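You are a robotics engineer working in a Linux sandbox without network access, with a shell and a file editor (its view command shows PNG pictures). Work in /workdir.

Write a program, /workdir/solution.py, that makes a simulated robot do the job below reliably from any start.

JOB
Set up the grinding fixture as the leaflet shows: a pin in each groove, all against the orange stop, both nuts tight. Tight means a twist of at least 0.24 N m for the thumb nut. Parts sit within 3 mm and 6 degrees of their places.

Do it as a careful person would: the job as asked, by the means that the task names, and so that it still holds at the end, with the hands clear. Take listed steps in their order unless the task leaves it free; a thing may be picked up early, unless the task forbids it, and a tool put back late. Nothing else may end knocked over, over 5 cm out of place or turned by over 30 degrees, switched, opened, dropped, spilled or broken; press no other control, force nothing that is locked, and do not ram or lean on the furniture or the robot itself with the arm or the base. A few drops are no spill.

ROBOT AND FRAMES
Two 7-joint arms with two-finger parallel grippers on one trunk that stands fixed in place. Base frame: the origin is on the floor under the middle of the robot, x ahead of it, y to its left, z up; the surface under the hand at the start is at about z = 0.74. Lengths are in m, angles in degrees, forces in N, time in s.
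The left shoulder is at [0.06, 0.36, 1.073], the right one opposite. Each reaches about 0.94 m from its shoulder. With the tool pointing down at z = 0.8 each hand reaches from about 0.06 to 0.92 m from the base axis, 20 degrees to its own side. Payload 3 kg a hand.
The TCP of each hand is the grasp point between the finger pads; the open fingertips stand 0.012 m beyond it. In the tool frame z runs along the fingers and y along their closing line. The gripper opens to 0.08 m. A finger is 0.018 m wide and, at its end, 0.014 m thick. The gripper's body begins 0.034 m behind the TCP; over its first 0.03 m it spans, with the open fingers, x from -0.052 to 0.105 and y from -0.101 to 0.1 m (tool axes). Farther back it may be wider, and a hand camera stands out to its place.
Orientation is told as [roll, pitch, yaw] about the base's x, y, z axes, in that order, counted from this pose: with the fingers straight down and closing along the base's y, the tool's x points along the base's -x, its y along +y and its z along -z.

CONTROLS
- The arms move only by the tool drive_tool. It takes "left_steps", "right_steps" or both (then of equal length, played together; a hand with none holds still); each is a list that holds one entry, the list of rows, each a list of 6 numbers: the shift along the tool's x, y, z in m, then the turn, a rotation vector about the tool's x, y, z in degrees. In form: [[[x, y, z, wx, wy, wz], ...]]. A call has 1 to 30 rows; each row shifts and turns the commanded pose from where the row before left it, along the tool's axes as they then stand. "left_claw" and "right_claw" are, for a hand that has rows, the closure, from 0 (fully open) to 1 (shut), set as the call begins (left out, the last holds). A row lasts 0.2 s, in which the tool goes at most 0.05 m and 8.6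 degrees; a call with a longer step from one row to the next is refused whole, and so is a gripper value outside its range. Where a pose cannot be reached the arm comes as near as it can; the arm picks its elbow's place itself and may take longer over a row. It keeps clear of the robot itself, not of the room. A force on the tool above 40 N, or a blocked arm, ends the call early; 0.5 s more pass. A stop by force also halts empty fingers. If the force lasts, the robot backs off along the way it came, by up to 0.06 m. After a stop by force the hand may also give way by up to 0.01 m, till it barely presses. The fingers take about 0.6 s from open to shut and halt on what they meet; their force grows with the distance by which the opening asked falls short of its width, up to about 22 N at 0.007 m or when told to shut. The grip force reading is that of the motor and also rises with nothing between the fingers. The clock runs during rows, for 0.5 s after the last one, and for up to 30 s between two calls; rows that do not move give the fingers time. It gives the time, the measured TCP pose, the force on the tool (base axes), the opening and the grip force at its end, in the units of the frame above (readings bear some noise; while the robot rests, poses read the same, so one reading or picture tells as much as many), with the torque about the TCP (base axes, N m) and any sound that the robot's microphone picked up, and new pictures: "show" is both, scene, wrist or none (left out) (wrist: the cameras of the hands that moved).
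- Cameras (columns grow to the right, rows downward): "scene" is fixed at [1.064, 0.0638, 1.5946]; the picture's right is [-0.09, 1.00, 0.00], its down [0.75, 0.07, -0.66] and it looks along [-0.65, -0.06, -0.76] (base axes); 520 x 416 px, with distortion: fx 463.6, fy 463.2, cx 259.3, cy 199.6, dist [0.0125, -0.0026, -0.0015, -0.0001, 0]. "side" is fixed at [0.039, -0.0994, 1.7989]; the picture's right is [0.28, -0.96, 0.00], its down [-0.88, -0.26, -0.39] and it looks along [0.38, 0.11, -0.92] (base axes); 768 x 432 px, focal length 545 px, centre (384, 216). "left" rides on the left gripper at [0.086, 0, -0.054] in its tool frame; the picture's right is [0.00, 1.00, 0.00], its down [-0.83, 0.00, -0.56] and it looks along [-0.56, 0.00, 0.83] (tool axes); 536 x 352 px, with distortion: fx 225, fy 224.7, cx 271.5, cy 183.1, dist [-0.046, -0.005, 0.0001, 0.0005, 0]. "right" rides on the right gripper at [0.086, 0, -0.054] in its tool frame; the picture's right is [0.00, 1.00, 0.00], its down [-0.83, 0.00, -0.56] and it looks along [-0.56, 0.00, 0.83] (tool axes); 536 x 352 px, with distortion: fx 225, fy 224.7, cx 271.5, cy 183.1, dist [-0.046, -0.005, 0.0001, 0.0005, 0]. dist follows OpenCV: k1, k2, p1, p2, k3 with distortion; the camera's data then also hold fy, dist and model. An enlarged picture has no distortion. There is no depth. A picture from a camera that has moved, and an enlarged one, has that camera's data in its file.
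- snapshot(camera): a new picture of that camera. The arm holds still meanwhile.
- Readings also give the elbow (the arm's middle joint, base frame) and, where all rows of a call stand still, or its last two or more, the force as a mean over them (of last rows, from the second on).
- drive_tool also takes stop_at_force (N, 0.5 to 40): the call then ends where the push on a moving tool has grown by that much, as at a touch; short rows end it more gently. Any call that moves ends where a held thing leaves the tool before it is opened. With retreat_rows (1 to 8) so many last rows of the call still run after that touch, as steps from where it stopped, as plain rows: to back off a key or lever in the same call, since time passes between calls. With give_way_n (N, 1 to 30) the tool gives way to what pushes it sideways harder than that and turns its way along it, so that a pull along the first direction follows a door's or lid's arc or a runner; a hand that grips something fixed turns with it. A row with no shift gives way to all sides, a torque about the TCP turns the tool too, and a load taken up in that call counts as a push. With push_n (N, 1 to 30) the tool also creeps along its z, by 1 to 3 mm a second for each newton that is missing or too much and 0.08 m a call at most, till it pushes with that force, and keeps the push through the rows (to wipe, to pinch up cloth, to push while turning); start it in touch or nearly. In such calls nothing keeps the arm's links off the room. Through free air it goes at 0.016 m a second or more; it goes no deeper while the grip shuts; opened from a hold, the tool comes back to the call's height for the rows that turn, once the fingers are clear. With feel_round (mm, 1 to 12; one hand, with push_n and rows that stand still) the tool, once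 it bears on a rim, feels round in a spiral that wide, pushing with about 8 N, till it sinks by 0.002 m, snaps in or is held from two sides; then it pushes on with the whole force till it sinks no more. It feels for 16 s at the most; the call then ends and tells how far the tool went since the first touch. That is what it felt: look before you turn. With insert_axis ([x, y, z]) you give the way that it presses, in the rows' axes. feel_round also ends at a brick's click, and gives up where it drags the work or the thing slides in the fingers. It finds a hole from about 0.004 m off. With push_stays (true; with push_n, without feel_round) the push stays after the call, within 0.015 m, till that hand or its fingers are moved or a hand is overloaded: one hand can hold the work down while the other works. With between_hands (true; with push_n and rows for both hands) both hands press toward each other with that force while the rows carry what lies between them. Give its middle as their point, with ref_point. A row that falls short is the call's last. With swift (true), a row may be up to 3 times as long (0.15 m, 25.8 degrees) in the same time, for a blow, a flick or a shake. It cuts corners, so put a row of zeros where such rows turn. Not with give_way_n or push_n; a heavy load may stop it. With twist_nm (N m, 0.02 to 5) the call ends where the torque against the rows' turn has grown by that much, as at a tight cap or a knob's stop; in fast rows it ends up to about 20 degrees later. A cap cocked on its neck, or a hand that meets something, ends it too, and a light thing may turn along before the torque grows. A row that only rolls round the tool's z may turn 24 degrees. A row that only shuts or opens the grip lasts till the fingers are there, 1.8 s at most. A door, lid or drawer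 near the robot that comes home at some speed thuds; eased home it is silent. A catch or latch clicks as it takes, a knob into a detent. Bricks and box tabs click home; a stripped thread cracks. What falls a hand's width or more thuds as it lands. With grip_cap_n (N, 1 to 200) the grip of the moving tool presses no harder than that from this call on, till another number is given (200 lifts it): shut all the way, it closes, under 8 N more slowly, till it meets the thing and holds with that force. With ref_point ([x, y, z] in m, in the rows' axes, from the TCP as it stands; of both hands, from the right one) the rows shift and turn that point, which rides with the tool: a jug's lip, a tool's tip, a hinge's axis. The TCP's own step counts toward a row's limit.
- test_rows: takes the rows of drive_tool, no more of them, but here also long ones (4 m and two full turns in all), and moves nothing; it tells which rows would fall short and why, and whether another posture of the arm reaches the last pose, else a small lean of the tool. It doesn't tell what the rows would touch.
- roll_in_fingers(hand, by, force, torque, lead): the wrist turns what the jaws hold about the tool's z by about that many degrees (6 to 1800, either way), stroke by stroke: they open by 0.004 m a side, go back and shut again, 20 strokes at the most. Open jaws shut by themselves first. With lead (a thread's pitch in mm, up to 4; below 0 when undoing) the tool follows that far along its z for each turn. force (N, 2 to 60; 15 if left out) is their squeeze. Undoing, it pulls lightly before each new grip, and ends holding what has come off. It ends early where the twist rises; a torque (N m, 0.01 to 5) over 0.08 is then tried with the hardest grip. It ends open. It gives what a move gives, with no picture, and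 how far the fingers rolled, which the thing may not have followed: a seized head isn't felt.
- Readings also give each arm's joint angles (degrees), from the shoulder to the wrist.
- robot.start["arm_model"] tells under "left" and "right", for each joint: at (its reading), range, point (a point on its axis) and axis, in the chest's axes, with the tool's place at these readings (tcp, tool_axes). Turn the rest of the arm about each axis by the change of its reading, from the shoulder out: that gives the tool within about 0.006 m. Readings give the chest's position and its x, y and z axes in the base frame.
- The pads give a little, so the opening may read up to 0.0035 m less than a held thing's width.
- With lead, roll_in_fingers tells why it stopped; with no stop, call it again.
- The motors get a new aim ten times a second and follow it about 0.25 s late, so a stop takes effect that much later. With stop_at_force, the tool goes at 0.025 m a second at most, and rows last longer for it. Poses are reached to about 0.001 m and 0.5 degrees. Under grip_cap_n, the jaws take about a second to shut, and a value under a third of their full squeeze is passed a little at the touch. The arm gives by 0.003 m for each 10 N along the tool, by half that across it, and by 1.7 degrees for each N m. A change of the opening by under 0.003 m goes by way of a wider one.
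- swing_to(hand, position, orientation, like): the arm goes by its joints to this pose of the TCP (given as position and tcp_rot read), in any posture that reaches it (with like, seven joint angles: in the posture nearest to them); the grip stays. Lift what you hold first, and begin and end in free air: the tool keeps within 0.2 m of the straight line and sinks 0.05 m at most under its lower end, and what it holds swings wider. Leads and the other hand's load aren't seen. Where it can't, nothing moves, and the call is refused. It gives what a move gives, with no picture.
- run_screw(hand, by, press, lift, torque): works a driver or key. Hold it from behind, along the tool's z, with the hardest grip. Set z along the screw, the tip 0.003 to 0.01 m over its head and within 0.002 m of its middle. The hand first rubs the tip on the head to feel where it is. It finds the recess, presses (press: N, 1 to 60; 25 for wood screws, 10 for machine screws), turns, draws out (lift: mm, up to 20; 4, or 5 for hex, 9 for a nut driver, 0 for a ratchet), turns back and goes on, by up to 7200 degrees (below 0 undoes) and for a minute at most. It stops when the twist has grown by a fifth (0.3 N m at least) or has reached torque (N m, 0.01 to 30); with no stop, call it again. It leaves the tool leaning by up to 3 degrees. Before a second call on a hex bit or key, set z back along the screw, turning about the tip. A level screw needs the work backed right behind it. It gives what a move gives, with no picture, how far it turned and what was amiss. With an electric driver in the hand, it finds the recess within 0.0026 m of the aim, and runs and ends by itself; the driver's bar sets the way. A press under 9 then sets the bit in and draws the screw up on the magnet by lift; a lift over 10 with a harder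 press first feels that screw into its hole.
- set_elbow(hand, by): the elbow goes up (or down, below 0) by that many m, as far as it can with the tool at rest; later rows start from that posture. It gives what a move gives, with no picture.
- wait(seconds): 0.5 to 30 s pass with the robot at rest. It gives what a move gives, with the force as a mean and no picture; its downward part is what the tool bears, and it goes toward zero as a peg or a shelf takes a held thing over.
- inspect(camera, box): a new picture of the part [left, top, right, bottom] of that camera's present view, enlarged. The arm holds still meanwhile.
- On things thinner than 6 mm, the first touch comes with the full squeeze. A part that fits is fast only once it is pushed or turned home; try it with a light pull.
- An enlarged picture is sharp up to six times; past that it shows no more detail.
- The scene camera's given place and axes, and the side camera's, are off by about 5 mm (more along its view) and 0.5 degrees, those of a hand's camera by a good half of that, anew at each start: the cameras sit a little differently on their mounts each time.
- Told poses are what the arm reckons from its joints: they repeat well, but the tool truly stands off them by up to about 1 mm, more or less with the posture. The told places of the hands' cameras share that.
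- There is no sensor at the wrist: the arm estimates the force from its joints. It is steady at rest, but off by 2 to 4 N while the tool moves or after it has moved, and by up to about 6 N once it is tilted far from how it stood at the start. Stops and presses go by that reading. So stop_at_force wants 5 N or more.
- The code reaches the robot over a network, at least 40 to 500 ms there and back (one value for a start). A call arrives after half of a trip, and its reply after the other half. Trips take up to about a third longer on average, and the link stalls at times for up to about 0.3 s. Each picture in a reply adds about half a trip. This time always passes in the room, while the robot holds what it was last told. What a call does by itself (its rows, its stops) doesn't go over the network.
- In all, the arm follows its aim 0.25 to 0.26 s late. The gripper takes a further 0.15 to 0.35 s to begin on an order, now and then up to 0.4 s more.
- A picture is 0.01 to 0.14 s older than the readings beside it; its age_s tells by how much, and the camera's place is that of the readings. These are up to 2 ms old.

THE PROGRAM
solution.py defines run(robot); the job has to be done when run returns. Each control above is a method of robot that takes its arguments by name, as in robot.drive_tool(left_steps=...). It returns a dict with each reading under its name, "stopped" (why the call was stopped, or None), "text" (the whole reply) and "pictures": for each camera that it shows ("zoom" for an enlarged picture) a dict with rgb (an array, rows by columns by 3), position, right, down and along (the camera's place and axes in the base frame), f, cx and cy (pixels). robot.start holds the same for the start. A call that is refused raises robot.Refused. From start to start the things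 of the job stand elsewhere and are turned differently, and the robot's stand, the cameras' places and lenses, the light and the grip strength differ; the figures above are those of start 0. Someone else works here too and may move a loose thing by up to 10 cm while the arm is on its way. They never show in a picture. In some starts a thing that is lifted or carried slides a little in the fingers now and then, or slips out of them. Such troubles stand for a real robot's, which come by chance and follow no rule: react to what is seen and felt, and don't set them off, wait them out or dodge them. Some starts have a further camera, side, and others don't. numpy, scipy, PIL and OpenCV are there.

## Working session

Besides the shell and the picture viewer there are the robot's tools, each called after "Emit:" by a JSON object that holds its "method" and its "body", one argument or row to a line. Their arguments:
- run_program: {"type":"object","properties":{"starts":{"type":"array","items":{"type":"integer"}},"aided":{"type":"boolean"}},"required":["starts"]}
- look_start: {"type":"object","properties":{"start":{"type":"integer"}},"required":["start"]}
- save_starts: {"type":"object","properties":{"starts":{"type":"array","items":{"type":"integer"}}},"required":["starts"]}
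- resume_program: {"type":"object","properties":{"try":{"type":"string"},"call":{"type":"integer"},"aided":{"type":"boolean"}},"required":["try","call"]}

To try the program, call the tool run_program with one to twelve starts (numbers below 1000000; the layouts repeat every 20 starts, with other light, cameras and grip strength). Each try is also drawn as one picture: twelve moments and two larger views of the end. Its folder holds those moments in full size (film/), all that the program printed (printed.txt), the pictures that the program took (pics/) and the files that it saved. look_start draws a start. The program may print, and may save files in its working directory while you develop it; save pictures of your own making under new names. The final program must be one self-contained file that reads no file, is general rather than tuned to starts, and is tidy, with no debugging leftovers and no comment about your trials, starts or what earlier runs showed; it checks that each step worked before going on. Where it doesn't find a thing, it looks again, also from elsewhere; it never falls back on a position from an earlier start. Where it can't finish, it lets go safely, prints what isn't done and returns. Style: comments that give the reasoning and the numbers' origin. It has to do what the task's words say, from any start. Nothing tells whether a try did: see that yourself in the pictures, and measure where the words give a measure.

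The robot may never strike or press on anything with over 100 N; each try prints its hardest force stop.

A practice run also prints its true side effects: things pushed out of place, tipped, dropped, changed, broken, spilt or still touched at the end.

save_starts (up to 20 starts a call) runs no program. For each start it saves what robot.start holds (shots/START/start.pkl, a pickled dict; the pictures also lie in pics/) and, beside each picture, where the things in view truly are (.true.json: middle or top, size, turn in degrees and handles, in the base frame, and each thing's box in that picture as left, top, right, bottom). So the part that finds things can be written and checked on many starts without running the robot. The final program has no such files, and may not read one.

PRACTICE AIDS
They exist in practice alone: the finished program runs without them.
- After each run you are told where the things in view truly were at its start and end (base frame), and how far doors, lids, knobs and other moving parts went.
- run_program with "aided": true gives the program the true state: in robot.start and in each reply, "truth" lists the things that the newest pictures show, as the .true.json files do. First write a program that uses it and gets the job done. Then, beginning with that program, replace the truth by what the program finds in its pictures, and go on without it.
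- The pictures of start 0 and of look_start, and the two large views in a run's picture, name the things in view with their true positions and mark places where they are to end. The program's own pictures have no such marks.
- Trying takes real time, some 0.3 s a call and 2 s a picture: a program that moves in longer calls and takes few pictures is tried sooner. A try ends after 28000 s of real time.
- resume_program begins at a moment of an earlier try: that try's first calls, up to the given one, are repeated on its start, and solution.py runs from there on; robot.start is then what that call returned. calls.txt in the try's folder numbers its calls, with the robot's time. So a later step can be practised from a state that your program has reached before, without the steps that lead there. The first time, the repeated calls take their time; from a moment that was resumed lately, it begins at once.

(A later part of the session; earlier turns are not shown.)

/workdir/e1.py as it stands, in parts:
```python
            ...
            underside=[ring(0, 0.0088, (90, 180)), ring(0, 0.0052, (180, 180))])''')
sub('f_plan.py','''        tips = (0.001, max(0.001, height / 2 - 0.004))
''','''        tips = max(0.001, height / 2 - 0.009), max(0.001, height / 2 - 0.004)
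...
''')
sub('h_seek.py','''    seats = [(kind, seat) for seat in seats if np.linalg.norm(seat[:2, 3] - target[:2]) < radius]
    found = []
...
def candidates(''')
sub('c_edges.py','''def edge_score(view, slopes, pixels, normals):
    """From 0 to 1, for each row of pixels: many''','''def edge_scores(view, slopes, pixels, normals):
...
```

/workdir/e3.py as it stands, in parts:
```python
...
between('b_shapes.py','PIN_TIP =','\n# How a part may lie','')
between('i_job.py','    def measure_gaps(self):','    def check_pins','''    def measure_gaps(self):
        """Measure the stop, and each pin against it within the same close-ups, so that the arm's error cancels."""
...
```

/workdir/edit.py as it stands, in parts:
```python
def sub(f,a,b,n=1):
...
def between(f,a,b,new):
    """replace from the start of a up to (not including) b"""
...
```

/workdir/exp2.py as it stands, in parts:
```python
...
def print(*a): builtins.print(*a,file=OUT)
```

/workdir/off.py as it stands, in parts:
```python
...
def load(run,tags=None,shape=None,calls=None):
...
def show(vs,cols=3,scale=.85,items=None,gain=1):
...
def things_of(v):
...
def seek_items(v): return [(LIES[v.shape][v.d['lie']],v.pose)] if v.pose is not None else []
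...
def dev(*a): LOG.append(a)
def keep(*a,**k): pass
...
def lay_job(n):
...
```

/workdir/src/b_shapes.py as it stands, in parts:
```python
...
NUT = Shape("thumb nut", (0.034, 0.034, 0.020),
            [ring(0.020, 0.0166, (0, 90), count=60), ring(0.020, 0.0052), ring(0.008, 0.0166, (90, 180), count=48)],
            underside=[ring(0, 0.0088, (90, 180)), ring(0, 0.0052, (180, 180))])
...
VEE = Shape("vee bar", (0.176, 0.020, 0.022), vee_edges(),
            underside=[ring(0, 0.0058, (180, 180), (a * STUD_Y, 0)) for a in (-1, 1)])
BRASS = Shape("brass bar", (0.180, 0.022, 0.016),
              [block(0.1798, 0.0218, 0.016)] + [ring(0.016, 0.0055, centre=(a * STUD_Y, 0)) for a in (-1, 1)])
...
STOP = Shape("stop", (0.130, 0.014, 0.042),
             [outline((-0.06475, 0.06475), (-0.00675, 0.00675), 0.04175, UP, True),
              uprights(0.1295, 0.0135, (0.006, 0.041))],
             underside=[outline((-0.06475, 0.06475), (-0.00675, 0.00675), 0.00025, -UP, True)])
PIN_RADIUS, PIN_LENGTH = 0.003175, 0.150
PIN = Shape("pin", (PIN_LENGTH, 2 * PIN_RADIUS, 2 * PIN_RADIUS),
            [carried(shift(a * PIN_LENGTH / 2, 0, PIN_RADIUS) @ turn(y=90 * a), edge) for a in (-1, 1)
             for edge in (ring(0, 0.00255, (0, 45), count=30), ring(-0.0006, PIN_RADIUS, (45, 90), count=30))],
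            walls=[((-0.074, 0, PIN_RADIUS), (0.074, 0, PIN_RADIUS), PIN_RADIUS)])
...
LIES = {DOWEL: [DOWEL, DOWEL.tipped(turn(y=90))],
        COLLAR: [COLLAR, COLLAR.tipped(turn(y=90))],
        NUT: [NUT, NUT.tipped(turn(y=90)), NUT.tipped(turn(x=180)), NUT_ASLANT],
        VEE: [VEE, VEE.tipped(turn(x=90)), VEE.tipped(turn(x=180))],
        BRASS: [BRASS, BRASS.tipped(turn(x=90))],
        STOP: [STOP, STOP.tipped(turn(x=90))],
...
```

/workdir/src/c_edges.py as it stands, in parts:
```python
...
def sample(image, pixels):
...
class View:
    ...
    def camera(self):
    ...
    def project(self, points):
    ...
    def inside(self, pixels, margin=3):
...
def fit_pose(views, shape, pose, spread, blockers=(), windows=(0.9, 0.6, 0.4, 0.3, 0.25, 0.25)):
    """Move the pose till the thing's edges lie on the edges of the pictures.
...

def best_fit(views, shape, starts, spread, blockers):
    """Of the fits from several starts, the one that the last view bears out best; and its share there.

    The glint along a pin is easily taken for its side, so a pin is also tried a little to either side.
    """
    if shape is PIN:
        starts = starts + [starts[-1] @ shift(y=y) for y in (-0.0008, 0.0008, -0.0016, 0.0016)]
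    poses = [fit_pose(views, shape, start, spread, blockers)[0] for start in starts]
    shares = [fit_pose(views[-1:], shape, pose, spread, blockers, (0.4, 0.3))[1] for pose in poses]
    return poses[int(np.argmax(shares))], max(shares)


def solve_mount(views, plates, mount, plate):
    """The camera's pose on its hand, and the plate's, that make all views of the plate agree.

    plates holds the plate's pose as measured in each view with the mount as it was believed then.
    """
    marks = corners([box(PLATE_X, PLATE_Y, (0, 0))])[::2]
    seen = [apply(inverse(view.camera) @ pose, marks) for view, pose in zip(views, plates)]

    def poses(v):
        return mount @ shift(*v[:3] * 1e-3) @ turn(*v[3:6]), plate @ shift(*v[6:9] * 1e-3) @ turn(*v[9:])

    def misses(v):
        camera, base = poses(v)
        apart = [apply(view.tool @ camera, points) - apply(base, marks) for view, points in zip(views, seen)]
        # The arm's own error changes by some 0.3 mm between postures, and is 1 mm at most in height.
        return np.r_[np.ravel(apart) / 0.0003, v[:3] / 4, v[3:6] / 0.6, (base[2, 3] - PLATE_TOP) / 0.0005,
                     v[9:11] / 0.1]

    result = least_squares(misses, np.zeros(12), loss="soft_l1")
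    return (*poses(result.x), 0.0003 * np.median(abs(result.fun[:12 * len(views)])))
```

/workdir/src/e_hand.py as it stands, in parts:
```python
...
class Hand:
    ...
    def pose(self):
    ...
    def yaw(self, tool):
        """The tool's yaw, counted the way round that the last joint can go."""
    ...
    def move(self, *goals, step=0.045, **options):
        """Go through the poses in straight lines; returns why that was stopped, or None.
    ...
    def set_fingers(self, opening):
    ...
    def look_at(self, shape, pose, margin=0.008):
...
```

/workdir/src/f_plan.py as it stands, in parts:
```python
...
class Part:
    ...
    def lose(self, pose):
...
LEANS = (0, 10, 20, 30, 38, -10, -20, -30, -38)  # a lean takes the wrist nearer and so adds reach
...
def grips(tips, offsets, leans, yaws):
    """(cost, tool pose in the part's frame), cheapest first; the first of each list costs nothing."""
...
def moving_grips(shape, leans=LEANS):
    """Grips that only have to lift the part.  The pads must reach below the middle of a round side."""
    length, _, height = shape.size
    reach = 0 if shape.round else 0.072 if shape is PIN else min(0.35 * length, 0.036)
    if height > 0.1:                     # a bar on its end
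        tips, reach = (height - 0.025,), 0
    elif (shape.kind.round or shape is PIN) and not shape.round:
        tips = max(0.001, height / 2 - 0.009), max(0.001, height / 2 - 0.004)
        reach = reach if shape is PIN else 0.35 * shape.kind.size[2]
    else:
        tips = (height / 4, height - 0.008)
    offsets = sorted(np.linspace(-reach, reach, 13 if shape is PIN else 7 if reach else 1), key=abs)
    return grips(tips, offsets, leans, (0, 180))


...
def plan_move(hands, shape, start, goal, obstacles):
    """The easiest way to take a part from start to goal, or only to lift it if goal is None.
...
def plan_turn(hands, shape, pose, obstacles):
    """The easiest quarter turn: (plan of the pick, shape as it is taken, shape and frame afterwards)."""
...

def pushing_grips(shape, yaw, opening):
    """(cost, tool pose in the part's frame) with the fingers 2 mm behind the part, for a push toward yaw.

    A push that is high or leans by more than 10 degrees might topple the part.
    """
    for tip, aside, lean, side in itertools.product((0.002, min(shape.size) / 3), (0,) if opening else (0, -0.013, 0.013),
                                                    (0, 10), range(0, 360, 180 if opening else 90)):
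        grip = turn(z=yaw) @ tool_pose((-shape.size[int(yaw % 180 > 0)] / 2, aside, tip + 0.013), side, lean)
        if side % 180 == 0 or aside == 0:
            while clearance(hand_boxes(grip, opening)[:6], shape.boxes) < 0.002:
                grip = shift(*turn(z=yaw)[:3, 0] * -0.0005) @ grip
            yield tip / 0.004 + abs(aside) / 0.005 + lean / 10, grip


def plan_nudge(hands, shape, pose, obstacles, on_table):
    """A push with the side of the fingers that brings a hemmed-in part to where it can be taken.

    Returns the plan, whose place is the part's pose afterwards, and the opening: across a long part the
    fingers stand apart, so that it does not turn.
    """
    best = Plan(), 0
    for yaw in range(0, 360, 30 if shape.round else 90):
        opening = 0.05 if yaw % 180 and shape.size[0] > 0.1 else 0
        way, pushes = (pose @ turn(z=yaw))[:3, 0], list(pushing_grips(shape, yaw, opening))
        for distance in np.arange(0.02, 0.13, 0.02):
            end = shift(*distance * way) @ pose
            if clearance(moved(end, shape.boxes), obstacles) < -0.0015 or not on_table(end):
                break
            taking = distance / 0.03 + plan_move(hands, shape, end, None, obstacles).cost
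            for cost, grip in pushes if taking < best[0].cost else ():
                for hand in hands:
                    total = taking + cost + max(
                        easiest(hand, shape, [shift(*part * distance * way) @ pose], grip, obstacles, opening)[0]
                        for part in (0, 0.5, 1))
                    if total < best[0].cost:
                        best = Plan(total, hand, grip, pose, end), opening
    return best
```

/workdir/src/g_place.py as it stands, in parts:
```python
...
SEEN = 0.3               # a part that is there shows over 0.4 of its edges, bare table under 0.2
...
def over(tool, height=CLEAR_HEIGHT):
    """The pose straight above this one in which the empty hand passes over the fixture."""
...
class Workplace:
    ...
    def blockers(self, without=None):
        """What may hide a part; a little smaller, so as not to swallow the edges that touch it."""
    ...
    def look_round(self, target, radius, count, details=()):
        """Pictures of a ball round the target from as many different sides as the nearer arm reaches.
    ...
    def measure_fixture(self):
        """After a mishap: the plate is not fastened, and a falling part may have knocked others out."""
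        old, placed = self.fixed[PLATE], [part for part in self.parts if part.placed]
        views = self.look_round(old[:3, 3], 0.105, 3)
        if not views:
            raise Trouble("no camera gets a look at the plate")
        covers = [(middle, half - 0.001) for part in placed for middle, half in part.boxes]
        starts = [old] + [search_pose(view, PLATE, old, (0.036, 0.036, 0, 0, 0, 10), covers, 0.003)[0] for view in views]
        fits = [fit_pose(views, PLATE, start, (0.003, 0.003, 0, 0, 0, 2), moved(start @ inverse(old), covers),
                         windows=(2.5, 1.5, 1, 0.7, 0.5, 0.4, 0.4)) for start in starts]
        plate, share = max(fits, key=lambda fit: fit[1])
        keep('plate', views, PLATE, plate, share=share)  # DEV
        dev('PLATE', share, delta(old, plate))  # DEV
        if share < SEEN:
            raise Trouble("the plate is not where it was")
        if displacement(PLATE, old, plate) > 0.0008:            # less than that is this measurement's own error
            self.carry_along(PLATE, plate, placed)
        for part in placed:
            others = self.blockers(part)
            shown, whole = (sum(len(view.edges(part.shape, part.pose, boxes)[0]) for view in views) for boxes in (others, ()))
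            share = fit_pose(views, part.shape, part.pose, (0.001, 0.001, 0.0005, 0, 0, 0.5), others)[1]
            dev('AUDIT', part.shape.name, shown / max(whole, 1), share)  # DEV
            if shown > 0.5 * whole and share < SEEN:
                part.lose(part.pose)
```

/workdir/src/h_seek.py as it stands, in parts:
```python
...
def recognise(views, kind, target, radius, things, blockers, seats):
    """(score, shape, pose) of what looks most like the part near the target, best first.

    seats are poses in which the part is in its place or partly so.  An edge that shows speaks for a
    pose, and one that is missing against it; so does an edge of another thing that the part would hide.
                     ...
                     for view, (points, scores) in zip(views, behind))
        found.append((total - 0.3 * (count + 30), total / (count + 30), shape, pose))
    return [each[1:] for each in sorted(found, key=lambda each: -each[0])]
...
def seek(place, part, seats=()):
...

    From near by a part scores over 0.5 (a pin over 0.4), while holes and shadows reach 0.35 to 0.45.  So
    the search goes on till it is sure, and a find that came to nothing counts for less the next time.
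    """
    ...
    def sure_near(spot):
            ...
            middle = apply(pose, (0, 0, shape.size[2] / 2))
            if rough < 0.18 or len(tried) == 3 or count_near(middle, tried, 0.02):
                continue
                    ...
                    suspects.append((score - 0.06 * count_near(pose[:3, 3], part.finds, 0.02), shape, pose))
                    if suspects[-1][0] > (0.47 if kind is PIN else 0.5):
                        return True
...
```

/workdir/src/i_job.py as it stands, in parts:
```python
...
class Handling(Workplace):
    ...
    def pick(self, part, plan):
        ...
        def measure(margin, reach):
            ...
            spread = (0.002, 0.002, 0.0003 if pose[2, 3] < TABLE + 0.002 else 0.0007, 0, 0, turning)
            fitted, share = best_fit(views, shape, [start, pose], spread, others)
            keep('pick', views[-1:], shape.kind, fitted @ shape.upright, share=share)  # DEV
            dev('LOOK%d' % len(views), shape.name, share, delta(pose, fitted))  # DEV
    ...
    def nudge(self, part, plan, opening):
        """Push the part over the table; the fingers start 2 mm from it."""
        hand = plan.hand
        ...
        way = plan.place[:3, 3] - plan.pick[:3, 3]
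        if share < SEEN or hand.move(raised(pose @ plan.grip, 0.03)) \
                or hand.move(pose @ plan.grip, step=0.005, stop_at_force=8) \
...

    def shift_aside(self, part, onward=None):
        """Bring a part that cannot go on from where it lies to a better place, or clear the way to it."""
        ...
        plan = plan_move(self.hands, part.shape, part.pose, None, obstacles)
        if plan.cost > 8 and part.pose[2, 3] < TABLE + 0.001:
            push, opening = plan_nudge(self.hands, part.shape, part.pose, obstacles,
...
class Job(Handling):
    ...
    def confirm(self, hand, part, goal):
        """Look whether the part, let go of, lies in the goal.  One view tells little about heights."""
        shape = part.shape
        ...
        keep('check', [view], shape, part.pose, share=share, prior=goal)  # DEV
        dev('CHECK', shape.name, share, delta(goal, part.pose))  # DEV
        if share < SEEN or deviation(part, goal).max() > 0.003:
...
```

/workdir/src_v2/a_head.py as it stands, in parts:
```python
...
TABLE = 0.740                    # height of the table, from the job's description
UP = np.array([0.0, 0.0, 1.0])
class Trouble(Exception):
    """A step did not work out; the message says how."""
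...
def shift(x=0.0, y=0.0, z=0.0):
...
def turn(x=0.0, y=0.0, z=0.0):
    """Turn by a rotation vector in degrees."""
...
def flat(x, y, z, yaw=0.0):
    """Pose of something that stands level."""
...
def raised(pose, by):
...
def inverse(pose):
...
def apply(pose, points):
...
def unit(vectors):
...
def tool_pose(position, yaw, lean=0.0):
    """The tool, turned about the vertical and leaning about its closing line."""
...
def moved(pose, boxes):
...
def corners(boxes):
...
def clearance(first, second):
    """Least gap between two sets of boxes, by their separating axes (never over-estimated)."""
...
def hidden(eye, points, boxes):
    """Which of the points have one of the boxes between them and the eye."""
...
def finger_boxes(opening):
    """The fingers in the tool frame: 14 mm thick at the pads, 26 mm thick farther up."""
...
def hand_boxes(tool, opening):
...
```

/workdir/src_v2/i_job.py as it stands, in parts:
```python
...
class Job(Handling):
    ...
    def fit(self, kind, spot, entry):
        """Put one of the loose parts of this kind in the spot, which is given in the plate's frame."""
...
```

```bash
cd /workdir && f(){ sed -n "$2,$3p" runs/025_start$1/dev.txt | grep -vE "^ +#|TEXT|CLUTTER|0.115" | sed -E 's/ +/ /g' | cut -c1-120; }; n=$(grep -n "TROUBLE the thumb nut is not" runs/025_start46/dev.txt | cut -d: -f1); f 46 $n $((n+75)) | grep -vE "AUDIT (pin|dowel|vee)" | head -14; grep -h "AUDIT" runs/02[345]*/dev.txt | awk '{n=$(NF-1); s=$NF; if(n>0.5) print $2, int(s*10)/10}' | sort | uniq -c | awk '{printf "%s:%s=%s ",$2,$3,$1}'; echo; for s in 41 55 57 52; do grep -E "^SEEK" runs/025_start$s/dev.txt | grep -v 0.115 | tail -2 | sed -E 's/ +/ /g' | cut -c1-130; done; cat > t30.py <<'E'
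from off import *
W=[]
for r in ('41','55','57'):
    D=[d for d in pickle.load(open(f'runs/025_start{r}/views.pkl','rb')) if d['tag']=='seek' and d['radius']<.1 and d['pose'] is not None]
    c={'41':max(D[-60:],key=lambda d:d['share']),'55':D[-1],'57':D[9]}[r]; print(r,c['call'],c['share'],c['lie'],c['pose'][:3,3]); del D
    W+=load('025_start'+r,['seek'],calls=[c['call']])[:2]
D=[d for d in pickle.load(open(f'runs/025_start52/views.pkl','rb')) if d['tag']=='seek' and d['shape']=='thumb nut']; c=D[0]['call']; del D
W+=load('025_start52',['seek'],calls=[c])[:2]
W+=load('025_start46',['plate'])[-3:-2]
show(W,3,.7,lambda v:seek_items(v) if 'lie' in v.d else [])
E
python3 t30.py
```

```text
TROUBLE the thumb nut is not where it was
PLATE 0.948 [-0.15 -0.25 0. ][ 0. 0. -0.02]
AUDIT brass bar 0.589 0.885
AUDIT stop 0.927 0.276
AUDIT thumb nut 1.000 0.691
AUDIT collar 0.794 0.725
AUDIT collar 0.029 0.000
SEEK stop [813.65 -27.76 776.75] 0.040 (0.55, 0, '[815. -23. 751.]') (0.54, 0, '[813. -25. 750.]') (0.54, 0, '[813. -24.
SEEK thumb nut [530.65 27.8 750.18] 0.020 (0.74, 0, '[531. 28. 740.]') (0.47, 3, '[530. 26. 740.]') (0.46, 3, '[531. 26.
PLAN stop right 17.293 [12. 0. 48.89] lean -30.000 at [814.94 -23.17 750.61]
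LOOK1 stop 0.914 [-0.05 0.27 -0.06][ 0. -0. -0.26]
LOOK2 stop 0.888 [ 0.04 -0.01 0.06][ 0. -0. 0.02]
TROUBLE there is no room to put the stop down
PUT stop 0.217 5 [605. -25. 740.] -90.000
brass:0.7=3 brass:0.8=24 brass:0.9=32 collar:0.5=2 collar:0.6=23 collar:0.7=32 dowel:0.5=1 dowel:0.6=13 dowel:0.7=63 dowel:0.8=23 dowel:0.9=1 pin:0.2=3 pin:0.3=6 pin:0.4=31 pin:0.5=162 pin:0.6=303 pin:0.7=73 pin:0.8=4 stop:0.1=1 stop:0.2=1 stop:0.3=9 stop:0.4=5 stop:0.5=5 stop:0.6=8 stop:0.7=36 stop:0.8=41 stop:0.9=11 thumb:0.5=2 thumb:0.6=13 thumb:0.7=22 thumb:0.8=4 vee:0.5=4 vee:0.6=21 vee:0.7=85 vee:0.8=148 vee:0.9=49 
SEEK pin [631.51 56.79 780.63] 0.040 (0.33, 0, '[633. 24. 779.]') (0.32, 0, '[633. 68. 778.]') (0.32, 0, '[633. 47. 779.]')
SEEK pin [631.05 14.89 781.96] 0.040 (0.31, 0, '[633. 44. 779.]') (0.28, 0, '[632. 37. 774.]') (0.22, 0, '[634. 35. 775.]')
SEEK stop [650.96 19.69 760.95] 0.040 (0.72, 1, '[651. 21. 756.]') (0.53, 1, '[651. 20. 755.]') (0.44, 1, '[655. 20. 755.]')
SEEK stop [636.77 16.15 788.72] 0.040 (0.8, 1, '[650. 20. 755.]') (0.52, 1, '[654. 21. 756.]') (0.51, 1, '[652. 21. 757.]')
SEEK vee bar [ 896.79 -425.94 751.03] 0.040
SEEK vee bar [ 814.68 -435.82 739.3 ] 0.040 (0.22, 2, '[ 853. -457. 740.]') (0.2, 1, '[ 827. -445. 740.]') (0.21, 2, '[ 842. -451.
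SEEK thumb nut [ 888.08 -454.62 753.09] 0.020 (0.38, 1, '[ 888. -453. 743.]') (0.34, 1, '[ 895. -457. 743.]') (0.33, 1, '[ 890. -4
SEEK thumb nut [ 873.42 -503.97 760.19] 0.020 (0.49, 1, '[ 878. -490. 741.]') (0.48, 1, '[ 884. -492. 744.]') (0.47, 1, '[ 874. -4
41 1894 0.5262476683134085 0 [0.65 0.27 0.74]
55 918 0.802686540665058 1 [0.65 0.02 0.76]
57 246 0.6505674653694129 1 [ 0.6  -0.06  0.76]
```

View /workdir/view/a.png

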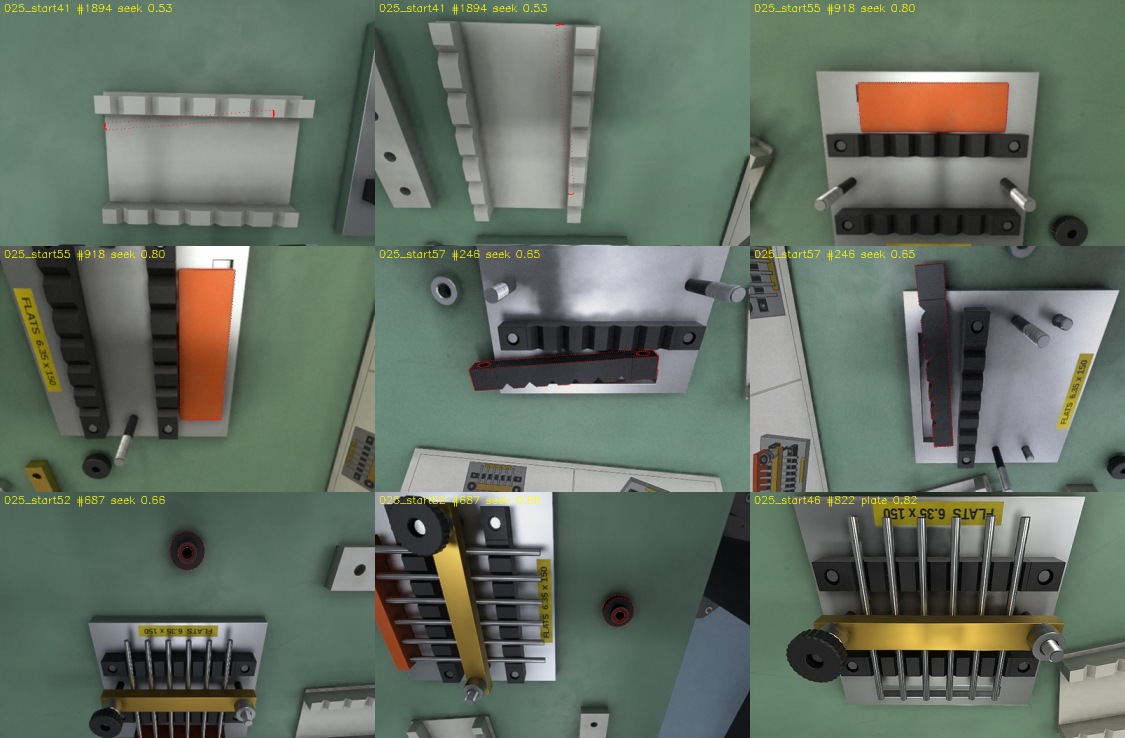

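```bash
cd /workdir && g(){ grep -vE "^ +#|TEXT|CLUTTER|0.115" | sed -E 's/ +/ /g' | cut -c1-${1:-110}; }; grep -E "stop|STOP" runs/025_start46/dev.txt | g | head -24 | tail -19; n=$(grep -n "SEAT stop" runs/025_start46/dev.txt | head -1 | cut -d: -f1); ./lg 025_start46 $((n-1)) $((n+6)) 120 | grep "#"; echo; n=$(grep -n "FORCED thumb" runs/025_start52/dev.txt | cut -d: -f1); tail -n +$n runs/025_start52/dev.txt | grep -E "thumb|w 0.0[01][0-9]  \{'(left|right)_claw': 1" | sed -E 's/^ +#/#/; s/J \[.*//' | g | grep -v AUDIT | head -12; echo; n=$(grep -n "FORCED brass" runs/025_start41/dev.txt | cut -d: -f1); tail -n +$n runs/025_start41/dev.txt | grep -E "pin|GAP|PUSH" | g 100 | grep -v "AUDIT" | head -26
```

```text
LOOK1 stop 0.900 [-0.29 -0.8 0.2 ][ 0. -0. -0.18]
LOOK2 stop 0.793 [0.01 0.1 0.07][0. 0. 0.1]
FORCED stop 30 44 [ 774.22 -196.51 800.05]
TROUBLE the stop slipped out of the fingers
SEEK stop [ 748.56 -211.4 746.42] 0.040 (0.78, 1, '[ 748. -211. 740.]') (0.78, 1, '[ 749. -212. 740.]') (0.62,
PLAN stop right 0.163 [ 0. 0. 16.88] lean -10.000 at [ 748.38 -211.33 740. ]
LOOK1 stop 0.824 [ 0.34 -0.19 -0.32][-0. 0. 0.14]
LOOK2 stop 0.686 [ 0.18 0.08 -0.05][-0. 0. 0.]
PUT stop 2.255 18 [ 755. -225. 740.] -90.000
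PLAN stop right 1.315 [ 8. 0. 65.56] lean 70.000 at [ 754.46 -225.37 740. ]
LOOK1 stop 0.988 [0.32 0.79 0.14][ 0. 0. -0.05]
LOOK2 stop 0.733 [ 0.02 -0.02 -0.21][0. 0. 0.11]
PUT stop 0.100 1 [ 780. -225. 740.] 90.000
PLAN stop right 13.192 [-12. 0. 43.89] lean -30.000 at [ 781. -224.15 740. ]
LOOK1 stop 0.800 [0.21 0.33 0.1 ][-0. 0. 0.05]
LOOK2 stop 0.957 [0.66 0.03 0.06][-0. -0. -0.12]
HELD stop 0.701 0.934 [-3.32 -0.02 -4.8 ][-0.08 4.52 -0.09]
SEAT stop [ 0.36 -0.61 1.08][ 0.09 -0.68 -0.1 ]
CHECK stop 0.601 [ 0.01 -0.23 0.03][-0.58 -0. 0.08]
 #279 t789 r [814. -38.7 792.6] [0.2, -35.2, 89.8] F [0.7, 0.2, 1.2] w 0.014 {saf: 8} STOP 11: force 
 #280 t791 r [813.9 -38.7 792.6] [0.2, -35.2, 89.8] F [1.7, 0.4, 0.5] w 0.021 {'right_claw': 0.7375} 
 #281 t792 r [813.3 -38.6 856.2] [0.2, -35.2, 89.8] F [1.3, 0.0, -1.0] w 0.021 
 #283 t794 r [813.5 -38.4 856.3] [0.2, -35.2, 89.8] F [0.8, 0.2, -0.8] w 0.021 ELBOW 
 #284 t799 r [ 360.2 -411.2 1079.7] [0.1, 0.0, -0.2] F [0.8, -0.5, -0.3] w 0.021 
 #285 t804 l [780.1 190.6 890.1] [0.0, 0.1, 14.0] F [-1.7, 1.5, 0.9] w 0.080 {'left_claw': 0.0} 

FORCED thumb nut 24 36 [485.62 -63.94 801.26]
TROUBLE the thumb nut slipped out of the fingers
SEEK thumb nut [424.21 -64.01 748.88] 0.020 (0.64, 2, '[424. -64. 741.]') (0.64, 0, '[423. -67. 735.]') (0.42,
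PLAN thumb nut right 0.247 [ 0. 0. 26.82] lean -28.000 at [424.11 -64.35 740. ]
LOOK1 thumb nut 0.664 [-0.68 0.03 -0.06][-0. -0. 0.]
LOOK2 thumb nut 0.639 [-0.01 -0.01 -0.07][0. 0. 0.]
TROUBLE the fingers missed the thumb nut
SEEK thumb nut [424.68 -64.82 749.22] 0.020 (0.65, 2, '[425. -65. 740.]') (0.65, 0, '[423. -67. 735.]') (0.42,
PLAN thumb nut right 0.247 [ 0. 0. 26.82] lean -28.000 at [424.59 -64.72 740. ]
LOOK1 thumb nut 0.713 [-0.52 0.45 -0.02][ 0. -0. -0.]
LOOK2 thumb nut 0.500 [-0. -0.02 -0.05][-0. -0. -0.]
TROUBLE the fingers missed the thumb nut

SEEK pin [611.04 -14.01 776.16] 0.040 (0.39, 0, '[612. -15. 778.]') (0.39, 0, '[628. -13. 776.]') (0
SEEK pin [615.11 -37.19 775.43] 0.040 (0.38, 0, '[633. -12. 776.]') (0.39, 0, '[617. -38. 777.]') (0
SEEK pin [628.57 35.1 776.14] 0.040 (0.25, 0, '[633. 14. 782.]') (0.23, 0, '[634. 35. 779.]') (0.22,
SEEK pin [612.63 -14.63 779.23] 0.040 (0.37, 0, '[612. -15. 778.]') (0.37, 0, '[620. -12. 777.]') (0
SEEK pin [628.18 47.6 781.55] 0.040 (0.3, 0, '[634. 19. 780.]') (0.28, 0, '[634. 36. 778.]') (0.25, 
SEEK pin [631. -31.35 776.61] 0.040 (0.42, 0, '[619. -14. 779.]') (0.4, 0, '[611. -15. 774.]') (0.37
SEEK pin [632.36 -43.57 821.83] 0.040 (0.41, 0, '[619. -12. 776.]') (0.36, 0, '[619. -14. 777.]') (0
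SEEK pin [634.42 -29.16 783.28] 0.040 (0.44, 0, '[618. -13. 777.]') (0.38, 0, '[611. -15. 772.]') (0
SEEK pin [650.81 276. 754.42] 0.040 (0.43, 0, '[654. 272. 747.]') (0.41, 0, '[656. 275. 746.]') (0.3
SEEK pin [652.79 248.56 748.97] 0.040 (0.4, 0, '[653. 250. 746.]') (0.39, 0, '[655. 272. 748.]') (0.
SEEK pin [614.19 -36.32 781.29] 0.040 (0.37, 0, '[617. -38. 780.]') (0.33, 0, '[619. -40. 773.]') (0
SEEK pin [629.13 35.09 779.07] 0.040 (0.25, 0, '[634. 56. 778.]') (0.22, 0, '[633. 43. 774.]') (0.23
SEEK pin [631.15 -9.53 777.83] 0.040 (0.26, 0, '[634. 28. 782.]') (0.25, 0, '[642. 23. 780.]') (0.25
SEEK pin [635.79 -32.74 783.99] 0.040 (0.4, 0, '[614. -38. 781.]') (0.34, 0, '[616. -36. 773.]') (0.
SEEK pin [635.05 -43.49 821.23] 0.040 (0.38, 0, '[616. -37. 771.]') (0.36, 0, '[607. -38. 779.]') (0
SEEK pin [652.37 274.73 750.35] 0.040 (0.42, 0, '[655. 275. 748.]') (0.39, 0, '[653. 271. 750.]') (0
SEEK pin [648.43 250.86 756.8 ] 0.040 (0.38, 0, '[652. 250. 747.]') (0.4, 0, '[654. 270. 757.]') (0.
PLAN pin left 7.626 [ 0. 0. 16.] lean 38.000 at [618.01 -13.39 776.89]
LOOK1 pin 0.542 [-1. 0.16 -0.09][-0. 0. 0.97]
LOOK2 pin 0.662 [ 0. -0.17 -0.12][-0. -0. -0.33]
PUT pin 0.305 1 [ 555. -125. 740.] 180.000
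PLAN pin right 1.759 [-69. 0. 12.5] lean -0.000 at [ 554.88 -125.86 740. ]
LOOK1 pin 0.386 [-0.14 -0.64 -0.02][-0. 0. 0.06]
LOOK2 pin 0.357 [ 0.62 -1.74 0.02][ 0. -0. -0.08]
TROUBLE the pin slipped out of the fingers
SEEK pin [631.17 -34.96 783.05] 0.040 (0.46, 0, '[630. -36. 779.]') (0.41, 0, '[636. -34. 774.]') (0
```

```bash
cd /workdir && grep -E "^STOP" runs/025_start46/dev.txt | cut -c1-90; cat > t35.py <<'E'
from off import *
import os
for r in ['025_start46']+sorted(os.path.basename(p) for p in glob.glob('runs/02[345]_*'))[::3]:
    out=[]
    for v in [v for v in load(r,['check']) if v.shape in (VEE,STOP,BRASS)]:
        g=v.d['prior']; sp=(0.001,0.001,0.0002,1,0,0.3)
        s=[fit_pose([v],v.shape,raised(g,h),sp)[1] for h in (0,.003,.006,.009)]
        out.append(v.shape.name[0]+' '+' '.join('%2d'%(x*100) for x in s))
    print(r[2:3]+r[9:],' | '.join(out))
E
OMP_NUM_THREADS=1 timeout 500 python3 t35.py;  n=$(grep -n "TROUBLE the fingers missed the thumb" runs/025_start52/dev.txt | head -1 | cut -d: -f1); ./lg 025_start52 $((n-3)) $n 120
```

```text
STOP 0.203 [-0.68 -0.28  0.1 ][-0.91  0.01  0.43]
546 v 96 63 41 38 | v 96 74 51 41 | s 60 61 65 60 | b 76 52 50 46
30 v 98 63 43 38 | v 96 63 39 37 | s 88 90 88 56 | b 82 61 49 46
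316 v 83 43 40 32 | v 87 48 40 40 | s 83 87 79 50 | b 87 59 34 39
37 v 94 52 43 36 | v 81 65 43 26
422 v 95 52 40 41 | v 94 48 38 45 | s 86 84 70 53 | b 85 74 49 51
428 v 96 46 40 40 | v 96 52 40 36 | s 87 92 89 54 | b 82 70 51 54
439 v 92 61 42 41 | v 98 69 41 40 | s 68 82 79 50 | b 73 63 53 47
546 v 96 63 41 38 | v 96 74 51 41 | s 60 61 65 60 | b 76 52 50 46
555 v 92 50 42 42 | v 93 48 42 44
 #713 t2075 r [424.2 -65.3 767. ] [0.3, -28.0, 60.0] F [3.9, -0.9, -0.4] w 0.041 {saf: 10} 
 #714 t2077 r [424.5 -65.4 767.7] [0.9, -28.2, 59.8] F [2.5, -0.9, 2.6] w 0.019 {'right_claw': 1.0} 
 #715 t2078 r [424.2 -65.2 766.6] [0.4, -28.0, 60.0] F [2.2, -0.6, 0.4] w 0.041 {'right_claw': 0.48750000000000004} 
TROUBLE the fingers missed the thumb nut
```

```bash
cd /workdir && n=$(grep -n "TROUBLE the pin slipped" runs/025_start41/dev.txt | tail -1 | cut -d: -f1); tail -n +$n runs/025_start41/dev.txt | grep -E "^SEEK" | sed -E "s/ +/ /g; s/\. ?/./g; s/'//g" | head -8 | cut -c1-130; c=$(sed -n "$((n-1))p" runs/025_start41/dev.txt | sed -E 's/ *#([0-9]+).*/\1/'); cat > t30.py <<E
from off import *
D=[d for d in pickle.load(open('runs/025_start41/views.pkl','rb')) if d['tag']=='seek' and d['call']>$c]; c=D[0]['call']; del D
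W=load('025_start41',['seek'],calls=[c]); print(c)
show(W,3,.7,seek_items)
E
python3 t30.py
```

```text
SEEK pin [608.-30.84 760.] 0.115 (0.45, 0, [631.-35.780.]) (0.36, 0, [631.-38.779.]) (0.34, 0, [645.-79.762.])
SEEK pin [631.17 -34.96 783.05] 0.040 (0.46, 0, [630.-36.779.]) (0.41, 0, [636.-34.774.]) (0.38, 0, [631.-70.768.])
SEEK pin [646.06 -79.6 765.47] 0.040 (0.42, 0, [647.-80.762.]) (0.4, 0, [636.-73.766.]) (0.34, 0, [626.-68.769.])
SEEK pin [627.79 51.1 786.03] 0.040 (0.27, 0, [633.17.776.]) (0.26, 0, [633.65.781.]) (0.24, 0, [633.57.776.])
SEEK pin [629.31 24.5 760.] 0.115 (0.48, 0, [631.-36.772.]) (0.39, 0, [626.-31.780.]) (0.34, 0, [631.36.778.])
SEEK pin [630.86 -36.22 775.64] 0.040 (0.46, 0, [630.-35.777.]) (0.34, 0, [629.-37.780.]) (0.31, 0, [620.-37.774.])
SEEK pin [631.19 35.89 781.46] 0.040 (0.33, 0, [633.57.779.]) (0.29, 0, [633.44.779.]) (0.28, 0, [633.68.778.])
SEEK pin [630.86 14.82 781.6 ] 0.040 (0.32, 0, [634.53.776.]) (0.3, 0, [633.53.779.]) (0.3, 0, [633.44.779.])
969
```

View /workdir/view/a.png

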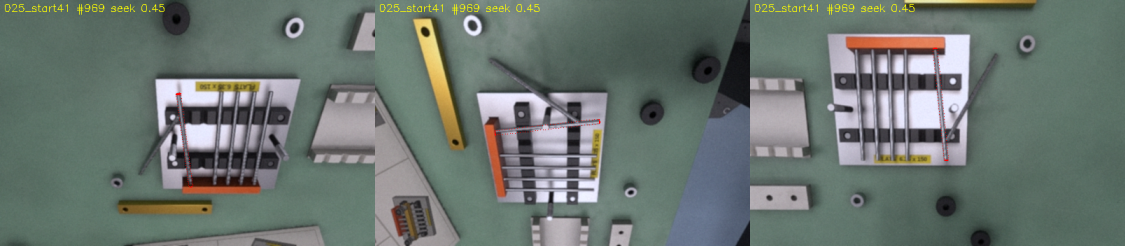

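```bash
cd /workdir && cat > t36.py <<'E'
from off import *
import os
def glint(views, pose, blockers, k=4):
    shown=[]
    for view in views:
        eye=view.camera[:3,3]; axis=apply(pose,np.outer(np.linspace(-.07,.07,29),(1,0,0))+(0,0,PIN_RADIUS))
        across=unit(np.cross(axis-eye,pose[:3,0]))
        pix=view.project(axis[:,None]+np.linspace(-.0038,.0038,21)[:,None]*across[:,None])
        strip=sample(view.tone,pix).mean(2)
        rise=strip-np.maximum(np.minimum.accumulate(strip,1),np.minimum.accumulate(strip[:,::-1],1)[:,::-1])
        ok=view.inside(pix).all(1)&~hidden(eye,axis+PIN_RADIUS*UP,list(blockers)+moved(view.tool,finger_boxes(view.opening)))
        shown.append(rise.max(1)[ok])
    s=np.concatenate(shown); return np.percentile(s,25) if len(s) else -1
if __name__=='__main__':
  for r in ['025_start41','025_start44','025_start58','025_start46','025_start52','024_start26','024_start39','024_start35','024_start21','023_start3','023_start10']:
    D=[(d['call'],d['pose'],d['share']) for d in pickle.load(open(f'runs/{r}/views.pkl','rb')) if d['tag']=='seek' and d['radius']<.1 and d['shape']=='pin' and d['pose'] is not None]
    seen=[]
    for c,p,s in D:
        if len(seen)<9 and s>.33 and all(np.linalg.norm(p[:3,3]-q[:3,3])>.008 for _,q,_ in seen): seen.append((c,p,s))
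    V=load(r,['seek'],calls=[c for c,_,_ in seen]) if seen else []; out=[]
    for c,p,s in seen:
        W=[v for v in V if v.d['call']==c]; bl=[(m,h-.001) for S,q in things_of(W[0]) for m,h in moved(q,S.boxes)]
        out.append('%d,%d,%d:%.2f/%.1f'%(*p[:3,3]*1e3,s,glint(W,p,bl)))
    V=load(r,['pins']); c=V[0].d['call']; W=[v for v in V if v.d['call']==c][::3] if V else []
    print(r[2]+r[9:],' '.join(out),'\n   laid',*[' '.join('%.1f'%glint(W,p@shift(y=y),[]) for p in W[0].d['pins'][::2])+' |' for y in (0,.005,-.011)])
E
sed -i "s/V=load(r,\['pins'\]); c=V\[0\].d\['call'\]; W=/V=load(r,['pins']) or load('025_start44',['pins']); c=V[0].d['call']; W=/" t36.py; OMP_NUM_THREADS=1 timeout 500 python3 t36.py
```

```text
541 614,130,739:0.45/3.6 651,53,752:0.34/0.0 564,56,751:0.47/0.0 651,257,765:0.33/0.0 612,-14,778:0.39/0.8 632,-12,775:0.38/0.8 653,272,747:0.43/0.0 652,249,746:0.40/0.0 616,-37,779:0.37/0.2 
   laid 3.8 4.5 4.6 | 0.1 0.0 0.0 | 0.0 0.0 0.0 |
544  
   laid 4.0 4.5 4.1 | 0.0 0.0 0.0 | 0.0 0.1 0.0 |
558 586,211,738:0.54/1.4 
   laid 4.6 5.1 4.4 | 0.0 0.0 0.1 | 0.0 0.0 0.0 |
546 701,-2,777:0.52/2.4 
   laid 3.3 2.8 1.9 | 0.0 0.0 0.0 | 0.0 0.0 0.0 |
552 682,209,760:0.34/0.0 644,188,770:0.36/2.8 685,189,763:0.34/0.0 931,-474,740:0.46/0.0 603,-52,770:0.34/0.0 
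   laid 3.7 3.2 1.9 | 0.0 0.2 0.1 | 0.0 0.0 0.0 |
426 722,-63,775:0.48/2.3 729,-19,778:0.46/0.7 723,-48,779:0.50/3.0 745,-10,780:0.50/0.8 
   laid 3.7 3.2 2.1 | 0.0 0.1 0.3 | 0.0 0.1 0.0 |
439 674,309,756:0.44/0.0 645,250,767:0.39/2.3 671,329,764:0.41/0.0 633,44,775:0.36/0.0 668,325,746:0.40/0.0 630,86,776:0.49/2.2 631,130,776:0.47/2.1 
   laid 3.8 4.2 4.1 | 0.0 0.0 0.0 | 0.0 0.1 0.0 |
435 709,49,768:0.44/0.9 607,40,761:0.34/0.0 583,-18,781:0.33/0.0 
   laid 3.6 4.3 3.6 | 0.0 0.0 0.0 | 0.0 0.1 0.0 |
421 617,275,765:0.38/2.2 633,-7,780:0.36/0.0 614,248,765:0.35/2.0 633,11,776:0.38/0.0 
   laid 3.7 3.8 3.6 | 0.0 0.0 0.0 | 0.1 0.1 0.1 |
33 379,-111,738:0.45/1.8 623,231,759:0.38/0.0 649,143,760:0.48/2.8 
   laid 4.5 3.9 2.7 | 0.0 0.2 0.4 | 0.0 0.0 0.0 |
310  
   laid 4.0 4.5 4.1 | 0.0 0.0 0.0 | 0.0 0.1 0.0 |
```

```bash
cd /workdir && cat > e2.py <<'E'
from edit import *
between('c_edges.py','def best_fit(','def solve_mount(','''def glint(views, pose, blockers):
    """From 0 to 1: how clearly a bright line runs along three quarters of a pin.  Edges and shadows have none."""
    axis = apply(pose, np.outer(np.linspace(-0.07, 0.07, 29), (1, 0, 0)) + PIN_RADIUS * UP)
    rises = []
    for view in views:
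        eye = view.camera[:3, 3]
        across = unit(np.cross(axis - eye, pose[:3, 0]))
        pixels = view.project(axis[:, None] + np.linspace(-0.0038, 0.0038, 21)[:, None] * across[:, None])
        strip = sample(view.tone, pixels).mean(2)
        sides = np.maximum(np.minimum.accumulate(strip, 1), np.minimum.accumulate(strip[:, ::-1], 1)[:, ::-1])
        covered = hidden(eye, axis + PIN_RADIUS * UP, list(blockers) + moved(view.tool, finger_boxes(view.opening)))
        rises += list((strip - sides).max(1)[view.inside(pixels).all(1) & ~covered])
    return min(1.0, np.percentile(rises, 25)) if rises else 0.0


def best_fit(views, shape, starts, spread, blockers):
    """The best of the fits from several starts, and its share.

    A pin's sides show poorly and its glint is easily taken for one.  So a pin is also tried a little to
    either side, and it is the glint that tells whether it is there.
    """
    if shape is PIN:
        starts = starts + [starts[-1] @ shift(y=y) for y in (-0.0008, 0.0008, -0.0016, 0.0016)]
    pose, share = max((fit_pose(views, shape, start, spread, blockers) for start in starts), key=lambda fit: fit[1])
    return pose, (share + 0.2) * glint(views, pose, blockers) if shape is PIN else share


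''')
sub('i_job.py','''            fitted, share = best_fit(views, shape, [start, pose], spread, others)
''','''            fitted, _ = best_fit(views, shape, [start, pose], spread, others)
            share = best_fit(views[-1:], shape, [fitted], spread, others)[1]
''')
between('i_job.py','        """Look whether the part, let go of','        dev(\'CHECK\'','''        """Look whether the part, let go of, lies in the goal, rather than caught above it."""
        shape = part.shape
        hand.move(over(hand.pose))
        if shape is PIN:                 # the shut fingers would hide it
            hand.set_fingers(0.05)
        views = [hand.look_at(shape, goal)]
        if shape is STOP:                # its height does not show from one side
            views += self.look_round(apply(goal, (0, 0, 0.03)), 0.075, 3)
        starts = [raised(goal, height) for height in ((0,) if shape.round or shape is PIN else (0.007, 0.0035, 0))]
        spread = (0.001, 0.001, 0.001, 1, 1, 0) if shape.round else (0.001, 0.001, 0.0002, 1, 0, 0.3)
        part.pose, share = best_fit(views, shape, starts, spread, self.blockers(part))
        keep('check', views, shape, part.pose, share=share, prior=goal)  # DEV
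''')
sub('g_place.py','share = fit_pose(views, part.shape, part.pose, (0.001, 0.001, 0.0005, 0, 0, 0.5), others)[1]','share = best_fit(views, part.shape, [part.pose], (0.001, 0.001, 0.0005, 2, 0, 0.5), others)[1]')
sub('h_seek.py','''        found.append((total - 0.3''','''        if kind is PIN:
            total += (0.25 * glint(views, pose, blockers) - 0.12) * (count + 30)
        found.append((total - 0.3''')
sub('h_seek.py','if suspects[-1][0] > (0.47 if kind is PIN else 0.5):','if suspects[-1][0] > 0.5:')
sub('h_seek.py','From near by a part scores over 0.5 (a pin over 0.4), while holes and shadows reach 0.35 to 0.45.  So\n    the search goes on till it is sure, and a find that came to nothing counts for less the next time.','From near by a part mostly scores over 0.5, while holes and shadows reach 0.35 to 0.45.  So the\n    search goes on till it is sure, and a find that came to nothing counts for less the next time.')
sub('h_seek.py','if rough < 0.18 or','if rough < 0.15 or')
sub('f_plan.py','''    else:
        tips = (height / 4, height - 0.008)
''','''    else:
        top = height - 0.008 * (shape.kind is NUT and shape is not NUT)      # upside down, its boss is on top
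        tips = (top / 4, top - 0.008)
''')
between('f_plan.py','def pushing_grips','def plan_nudge','''def pushing_grips(shape, yaw, opening):
    """(cost, tool pose in the part's frame) for pushing the part toward yaw.

    The fingers stand 2 mm behind it; a push that is high or leans by more than 10 degrees might topple it.
    Or else they stand 1 mm above a part that neither rolls nor topples, to draw it along by friction.
    """
    depth, height = shape.size[int(yaw % 180 > 0)], shape.size[2]
    sides = range(0, 360, 180 if opening else 90)
    for tip, aside, lean, side in itertools.product((0.002, min(shape.size) / 3), (0,) if opening else (0, -0.013, 0.013),
                                                    (0, 10), sides):
        grip = turn(z=yaw) @ tool_pose((-depth / 2, aside, tip + 0.013), side, lean)
        if side % 180 == 0 or aside == 0:
            while clearance(hand_boxes(grip, opening)[:6], shape.boxes) < 0.002:
                grip = shift(*turn(z=yaw)[:3, 0] * -0.0005) @ grip
            yield tip / 0.004 + abs(aside) / 0.005 + lean / 10, grip
    if depth > 0.8 * height and (shape.round or shape.kind in (VEE, BRASS, STOP)):
        for cost, grip in grips((height + 0.001,), (0,), LEANS[:5], sides):
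            yield 4 + cost, turn(z=yaw) @ shift(*-(apply(grip, (0, 0, 0.012)) * (1, 1, 0))) @ grip


''')
sub('f_plan.py','"""A push with the side of the fingers that','"""A push with the fingers that')
sub('f_plan.py','np.arange(0.02, 0.13, 0.02):','(0.015, 0.022, 0.03, 0.045, 0.06, 0.08, 0.1, 0.12):')
sub('f_plan.py','if clearance(moved(end, shape.boxes), obstacles) < -0.0015','if clearance(moved(raised(end, 0.002), shape.boxes), obstacles) < -0.0015')
between('i_job.py','        if share < SEEN or hand.move(raised(pose @ plan.grip, 0.03))','    def shift_aside','''        start = pose @ plan.grip
        on_top = corners(hand_boxes(plan.grip, opening)[:6])[:, 2].min() > part.shape.size[2]
        care = {"push_n": 15} if on_top else {"stop_at_force": 12}       # the push has 2 s to build up
        if share < SEEN or hand.move(raised(start, 0.03)) or hand.move(start, step=0.005, stop_at_force=8) \\
                or hand.move(*[start] * 10, shift(*way + 0.002 * unit(way)) @ start, step=0.003, **care):
            part.lose(part.pose)
            raise Trouble("the %s could not be pushed clear" % part.shape.name)
        part.pose = shift(*way) @ pose
        hand.move(shift(*0.01 * UP - 0.003 * unit(way)) @ hand.pose, over(hand.pose))

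''')
sub('i_job.py','"""Push the part over the table; the fingers start 2 mm from it."""','"""Push or draw the part along what it lies on."""')
sub('i_job.py','if plan.cost > 8 and part.pose[2, 3] < TABLE + 0.001:','if plan.cost > 8 and part.pose[2, 2] > 0.98:')
E
python3 e2.py; cat > t37.py <<'E'
from off import *
import time
for r,c in (('025_start55',918),('025_start57',246)):
    v=load(r,['seek'],calls=[c])[0]; S=LIES[v.shape][v.d['lie']]; j=lay_job(15 if '55' in r else 17)
    obs=[b for s,p in things_of(v) for b in moved(p,s.boxes)]+j.clutter+j.walls; t=time.time()
    p,o=plan_nudge(j.hands,S,v.pose,obs,lambda p:True)
    print(r,plan_move(j.hands,S,v.pose,None,obs).cost,round(p.cost,1),p.hand and (p.hand.side,o,np.round(p.grip[:3,3]*1e3),np.round((p.place-p.pick)[:3,3]*1e3),round(np.degrees(np.arccos(-p.grip[2,2])))),round(time.time()-t))
S=LIES[NUT][2]; p,b,a,f=plan_turn(j.hands,S,flat(.424,-.064,TABLE),[]); print(p.cost,np.round(p.grip[:3,3]*1e3),round(np.degrees(np.arccos(-p.grip[2,2]))),a.size,np.round((inverse(f)@p.grip)[:3,3]*1e3),round(np.degrees(np.arccos(-(inverse(f)@p.grip)[2,2]))))
p,b,a,f=plan_turn(j.hands,a,flat(.424,-.064,TABLE,20),[]); print(p.cost,np.round(p.grip[:3,3]*1e3),round(np.degrees(np.arccos(-p.grip[2,2]))),a is NUT,np.round((inverse(f)@p.grip)[:3,3]*1e3),round(np.degrees(np.arccos(-(inverse(f)@p.grip)[2,2]))))
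G=[]
for r in ('024_start21','024_start39','023_start3','024_start26','025_start41','025_start58','025_start52'):
    for v in [v for v in load(r,['pick','check']) if v.shape is PIN]: G.append((round(float(glint([v],v.pose,[])),1),round(v.d['share'],2),v.d['tag'][0],r[2]+r[9:],v.d['call']))
print(len(G),sorted(G)[:14])
E
OMP_NUM_THREADS=1 timeout 550 python3 t37.py
```

```text
025_start55 inf 6.2 ('right', 0, array([82., -0., 18.]), array([   0., -120.,    0.]), 0) 4
025_start57 inf 5.4 ('right', 0.05, array([ 0.,  0., 33.]), array([22.,  2., -0.]), 0) 4
0.893931059914592 [ 0.  0. 19.] 28 [0.02 0.03 0.03] [ 9.  0. 20.] 52
0.17343995222311948 [-7.  0. 23.] 28 True [ 5.  0. 21.] 52
208 [(0.0, 0.04, 'p', '33', 257), (0.0, 0.27, 'p', '552', 381), (0.0, 0.31, 'p', '426', 618), (0.0, 0.32, 'p', '33', 351), (0.0, 0.33, 'p', '33', 504), (0.0, 0.35, 'p', '33', 465), (0.0, 0.37, 'p', '33', 427), (0.0, 0.38, 'p', '33', 349), (0.0, 0.42, 'p', '33', 502), (0.0, 0.45, 'p', '33', 463), (0.0, 0.49, 'p', '33', 425), (0.0, 0.49, 'p', '33', 540), (0.0, 0.49, 'p', '33', 542), (0.0, 0.51, 'p', '33', 389)]
```

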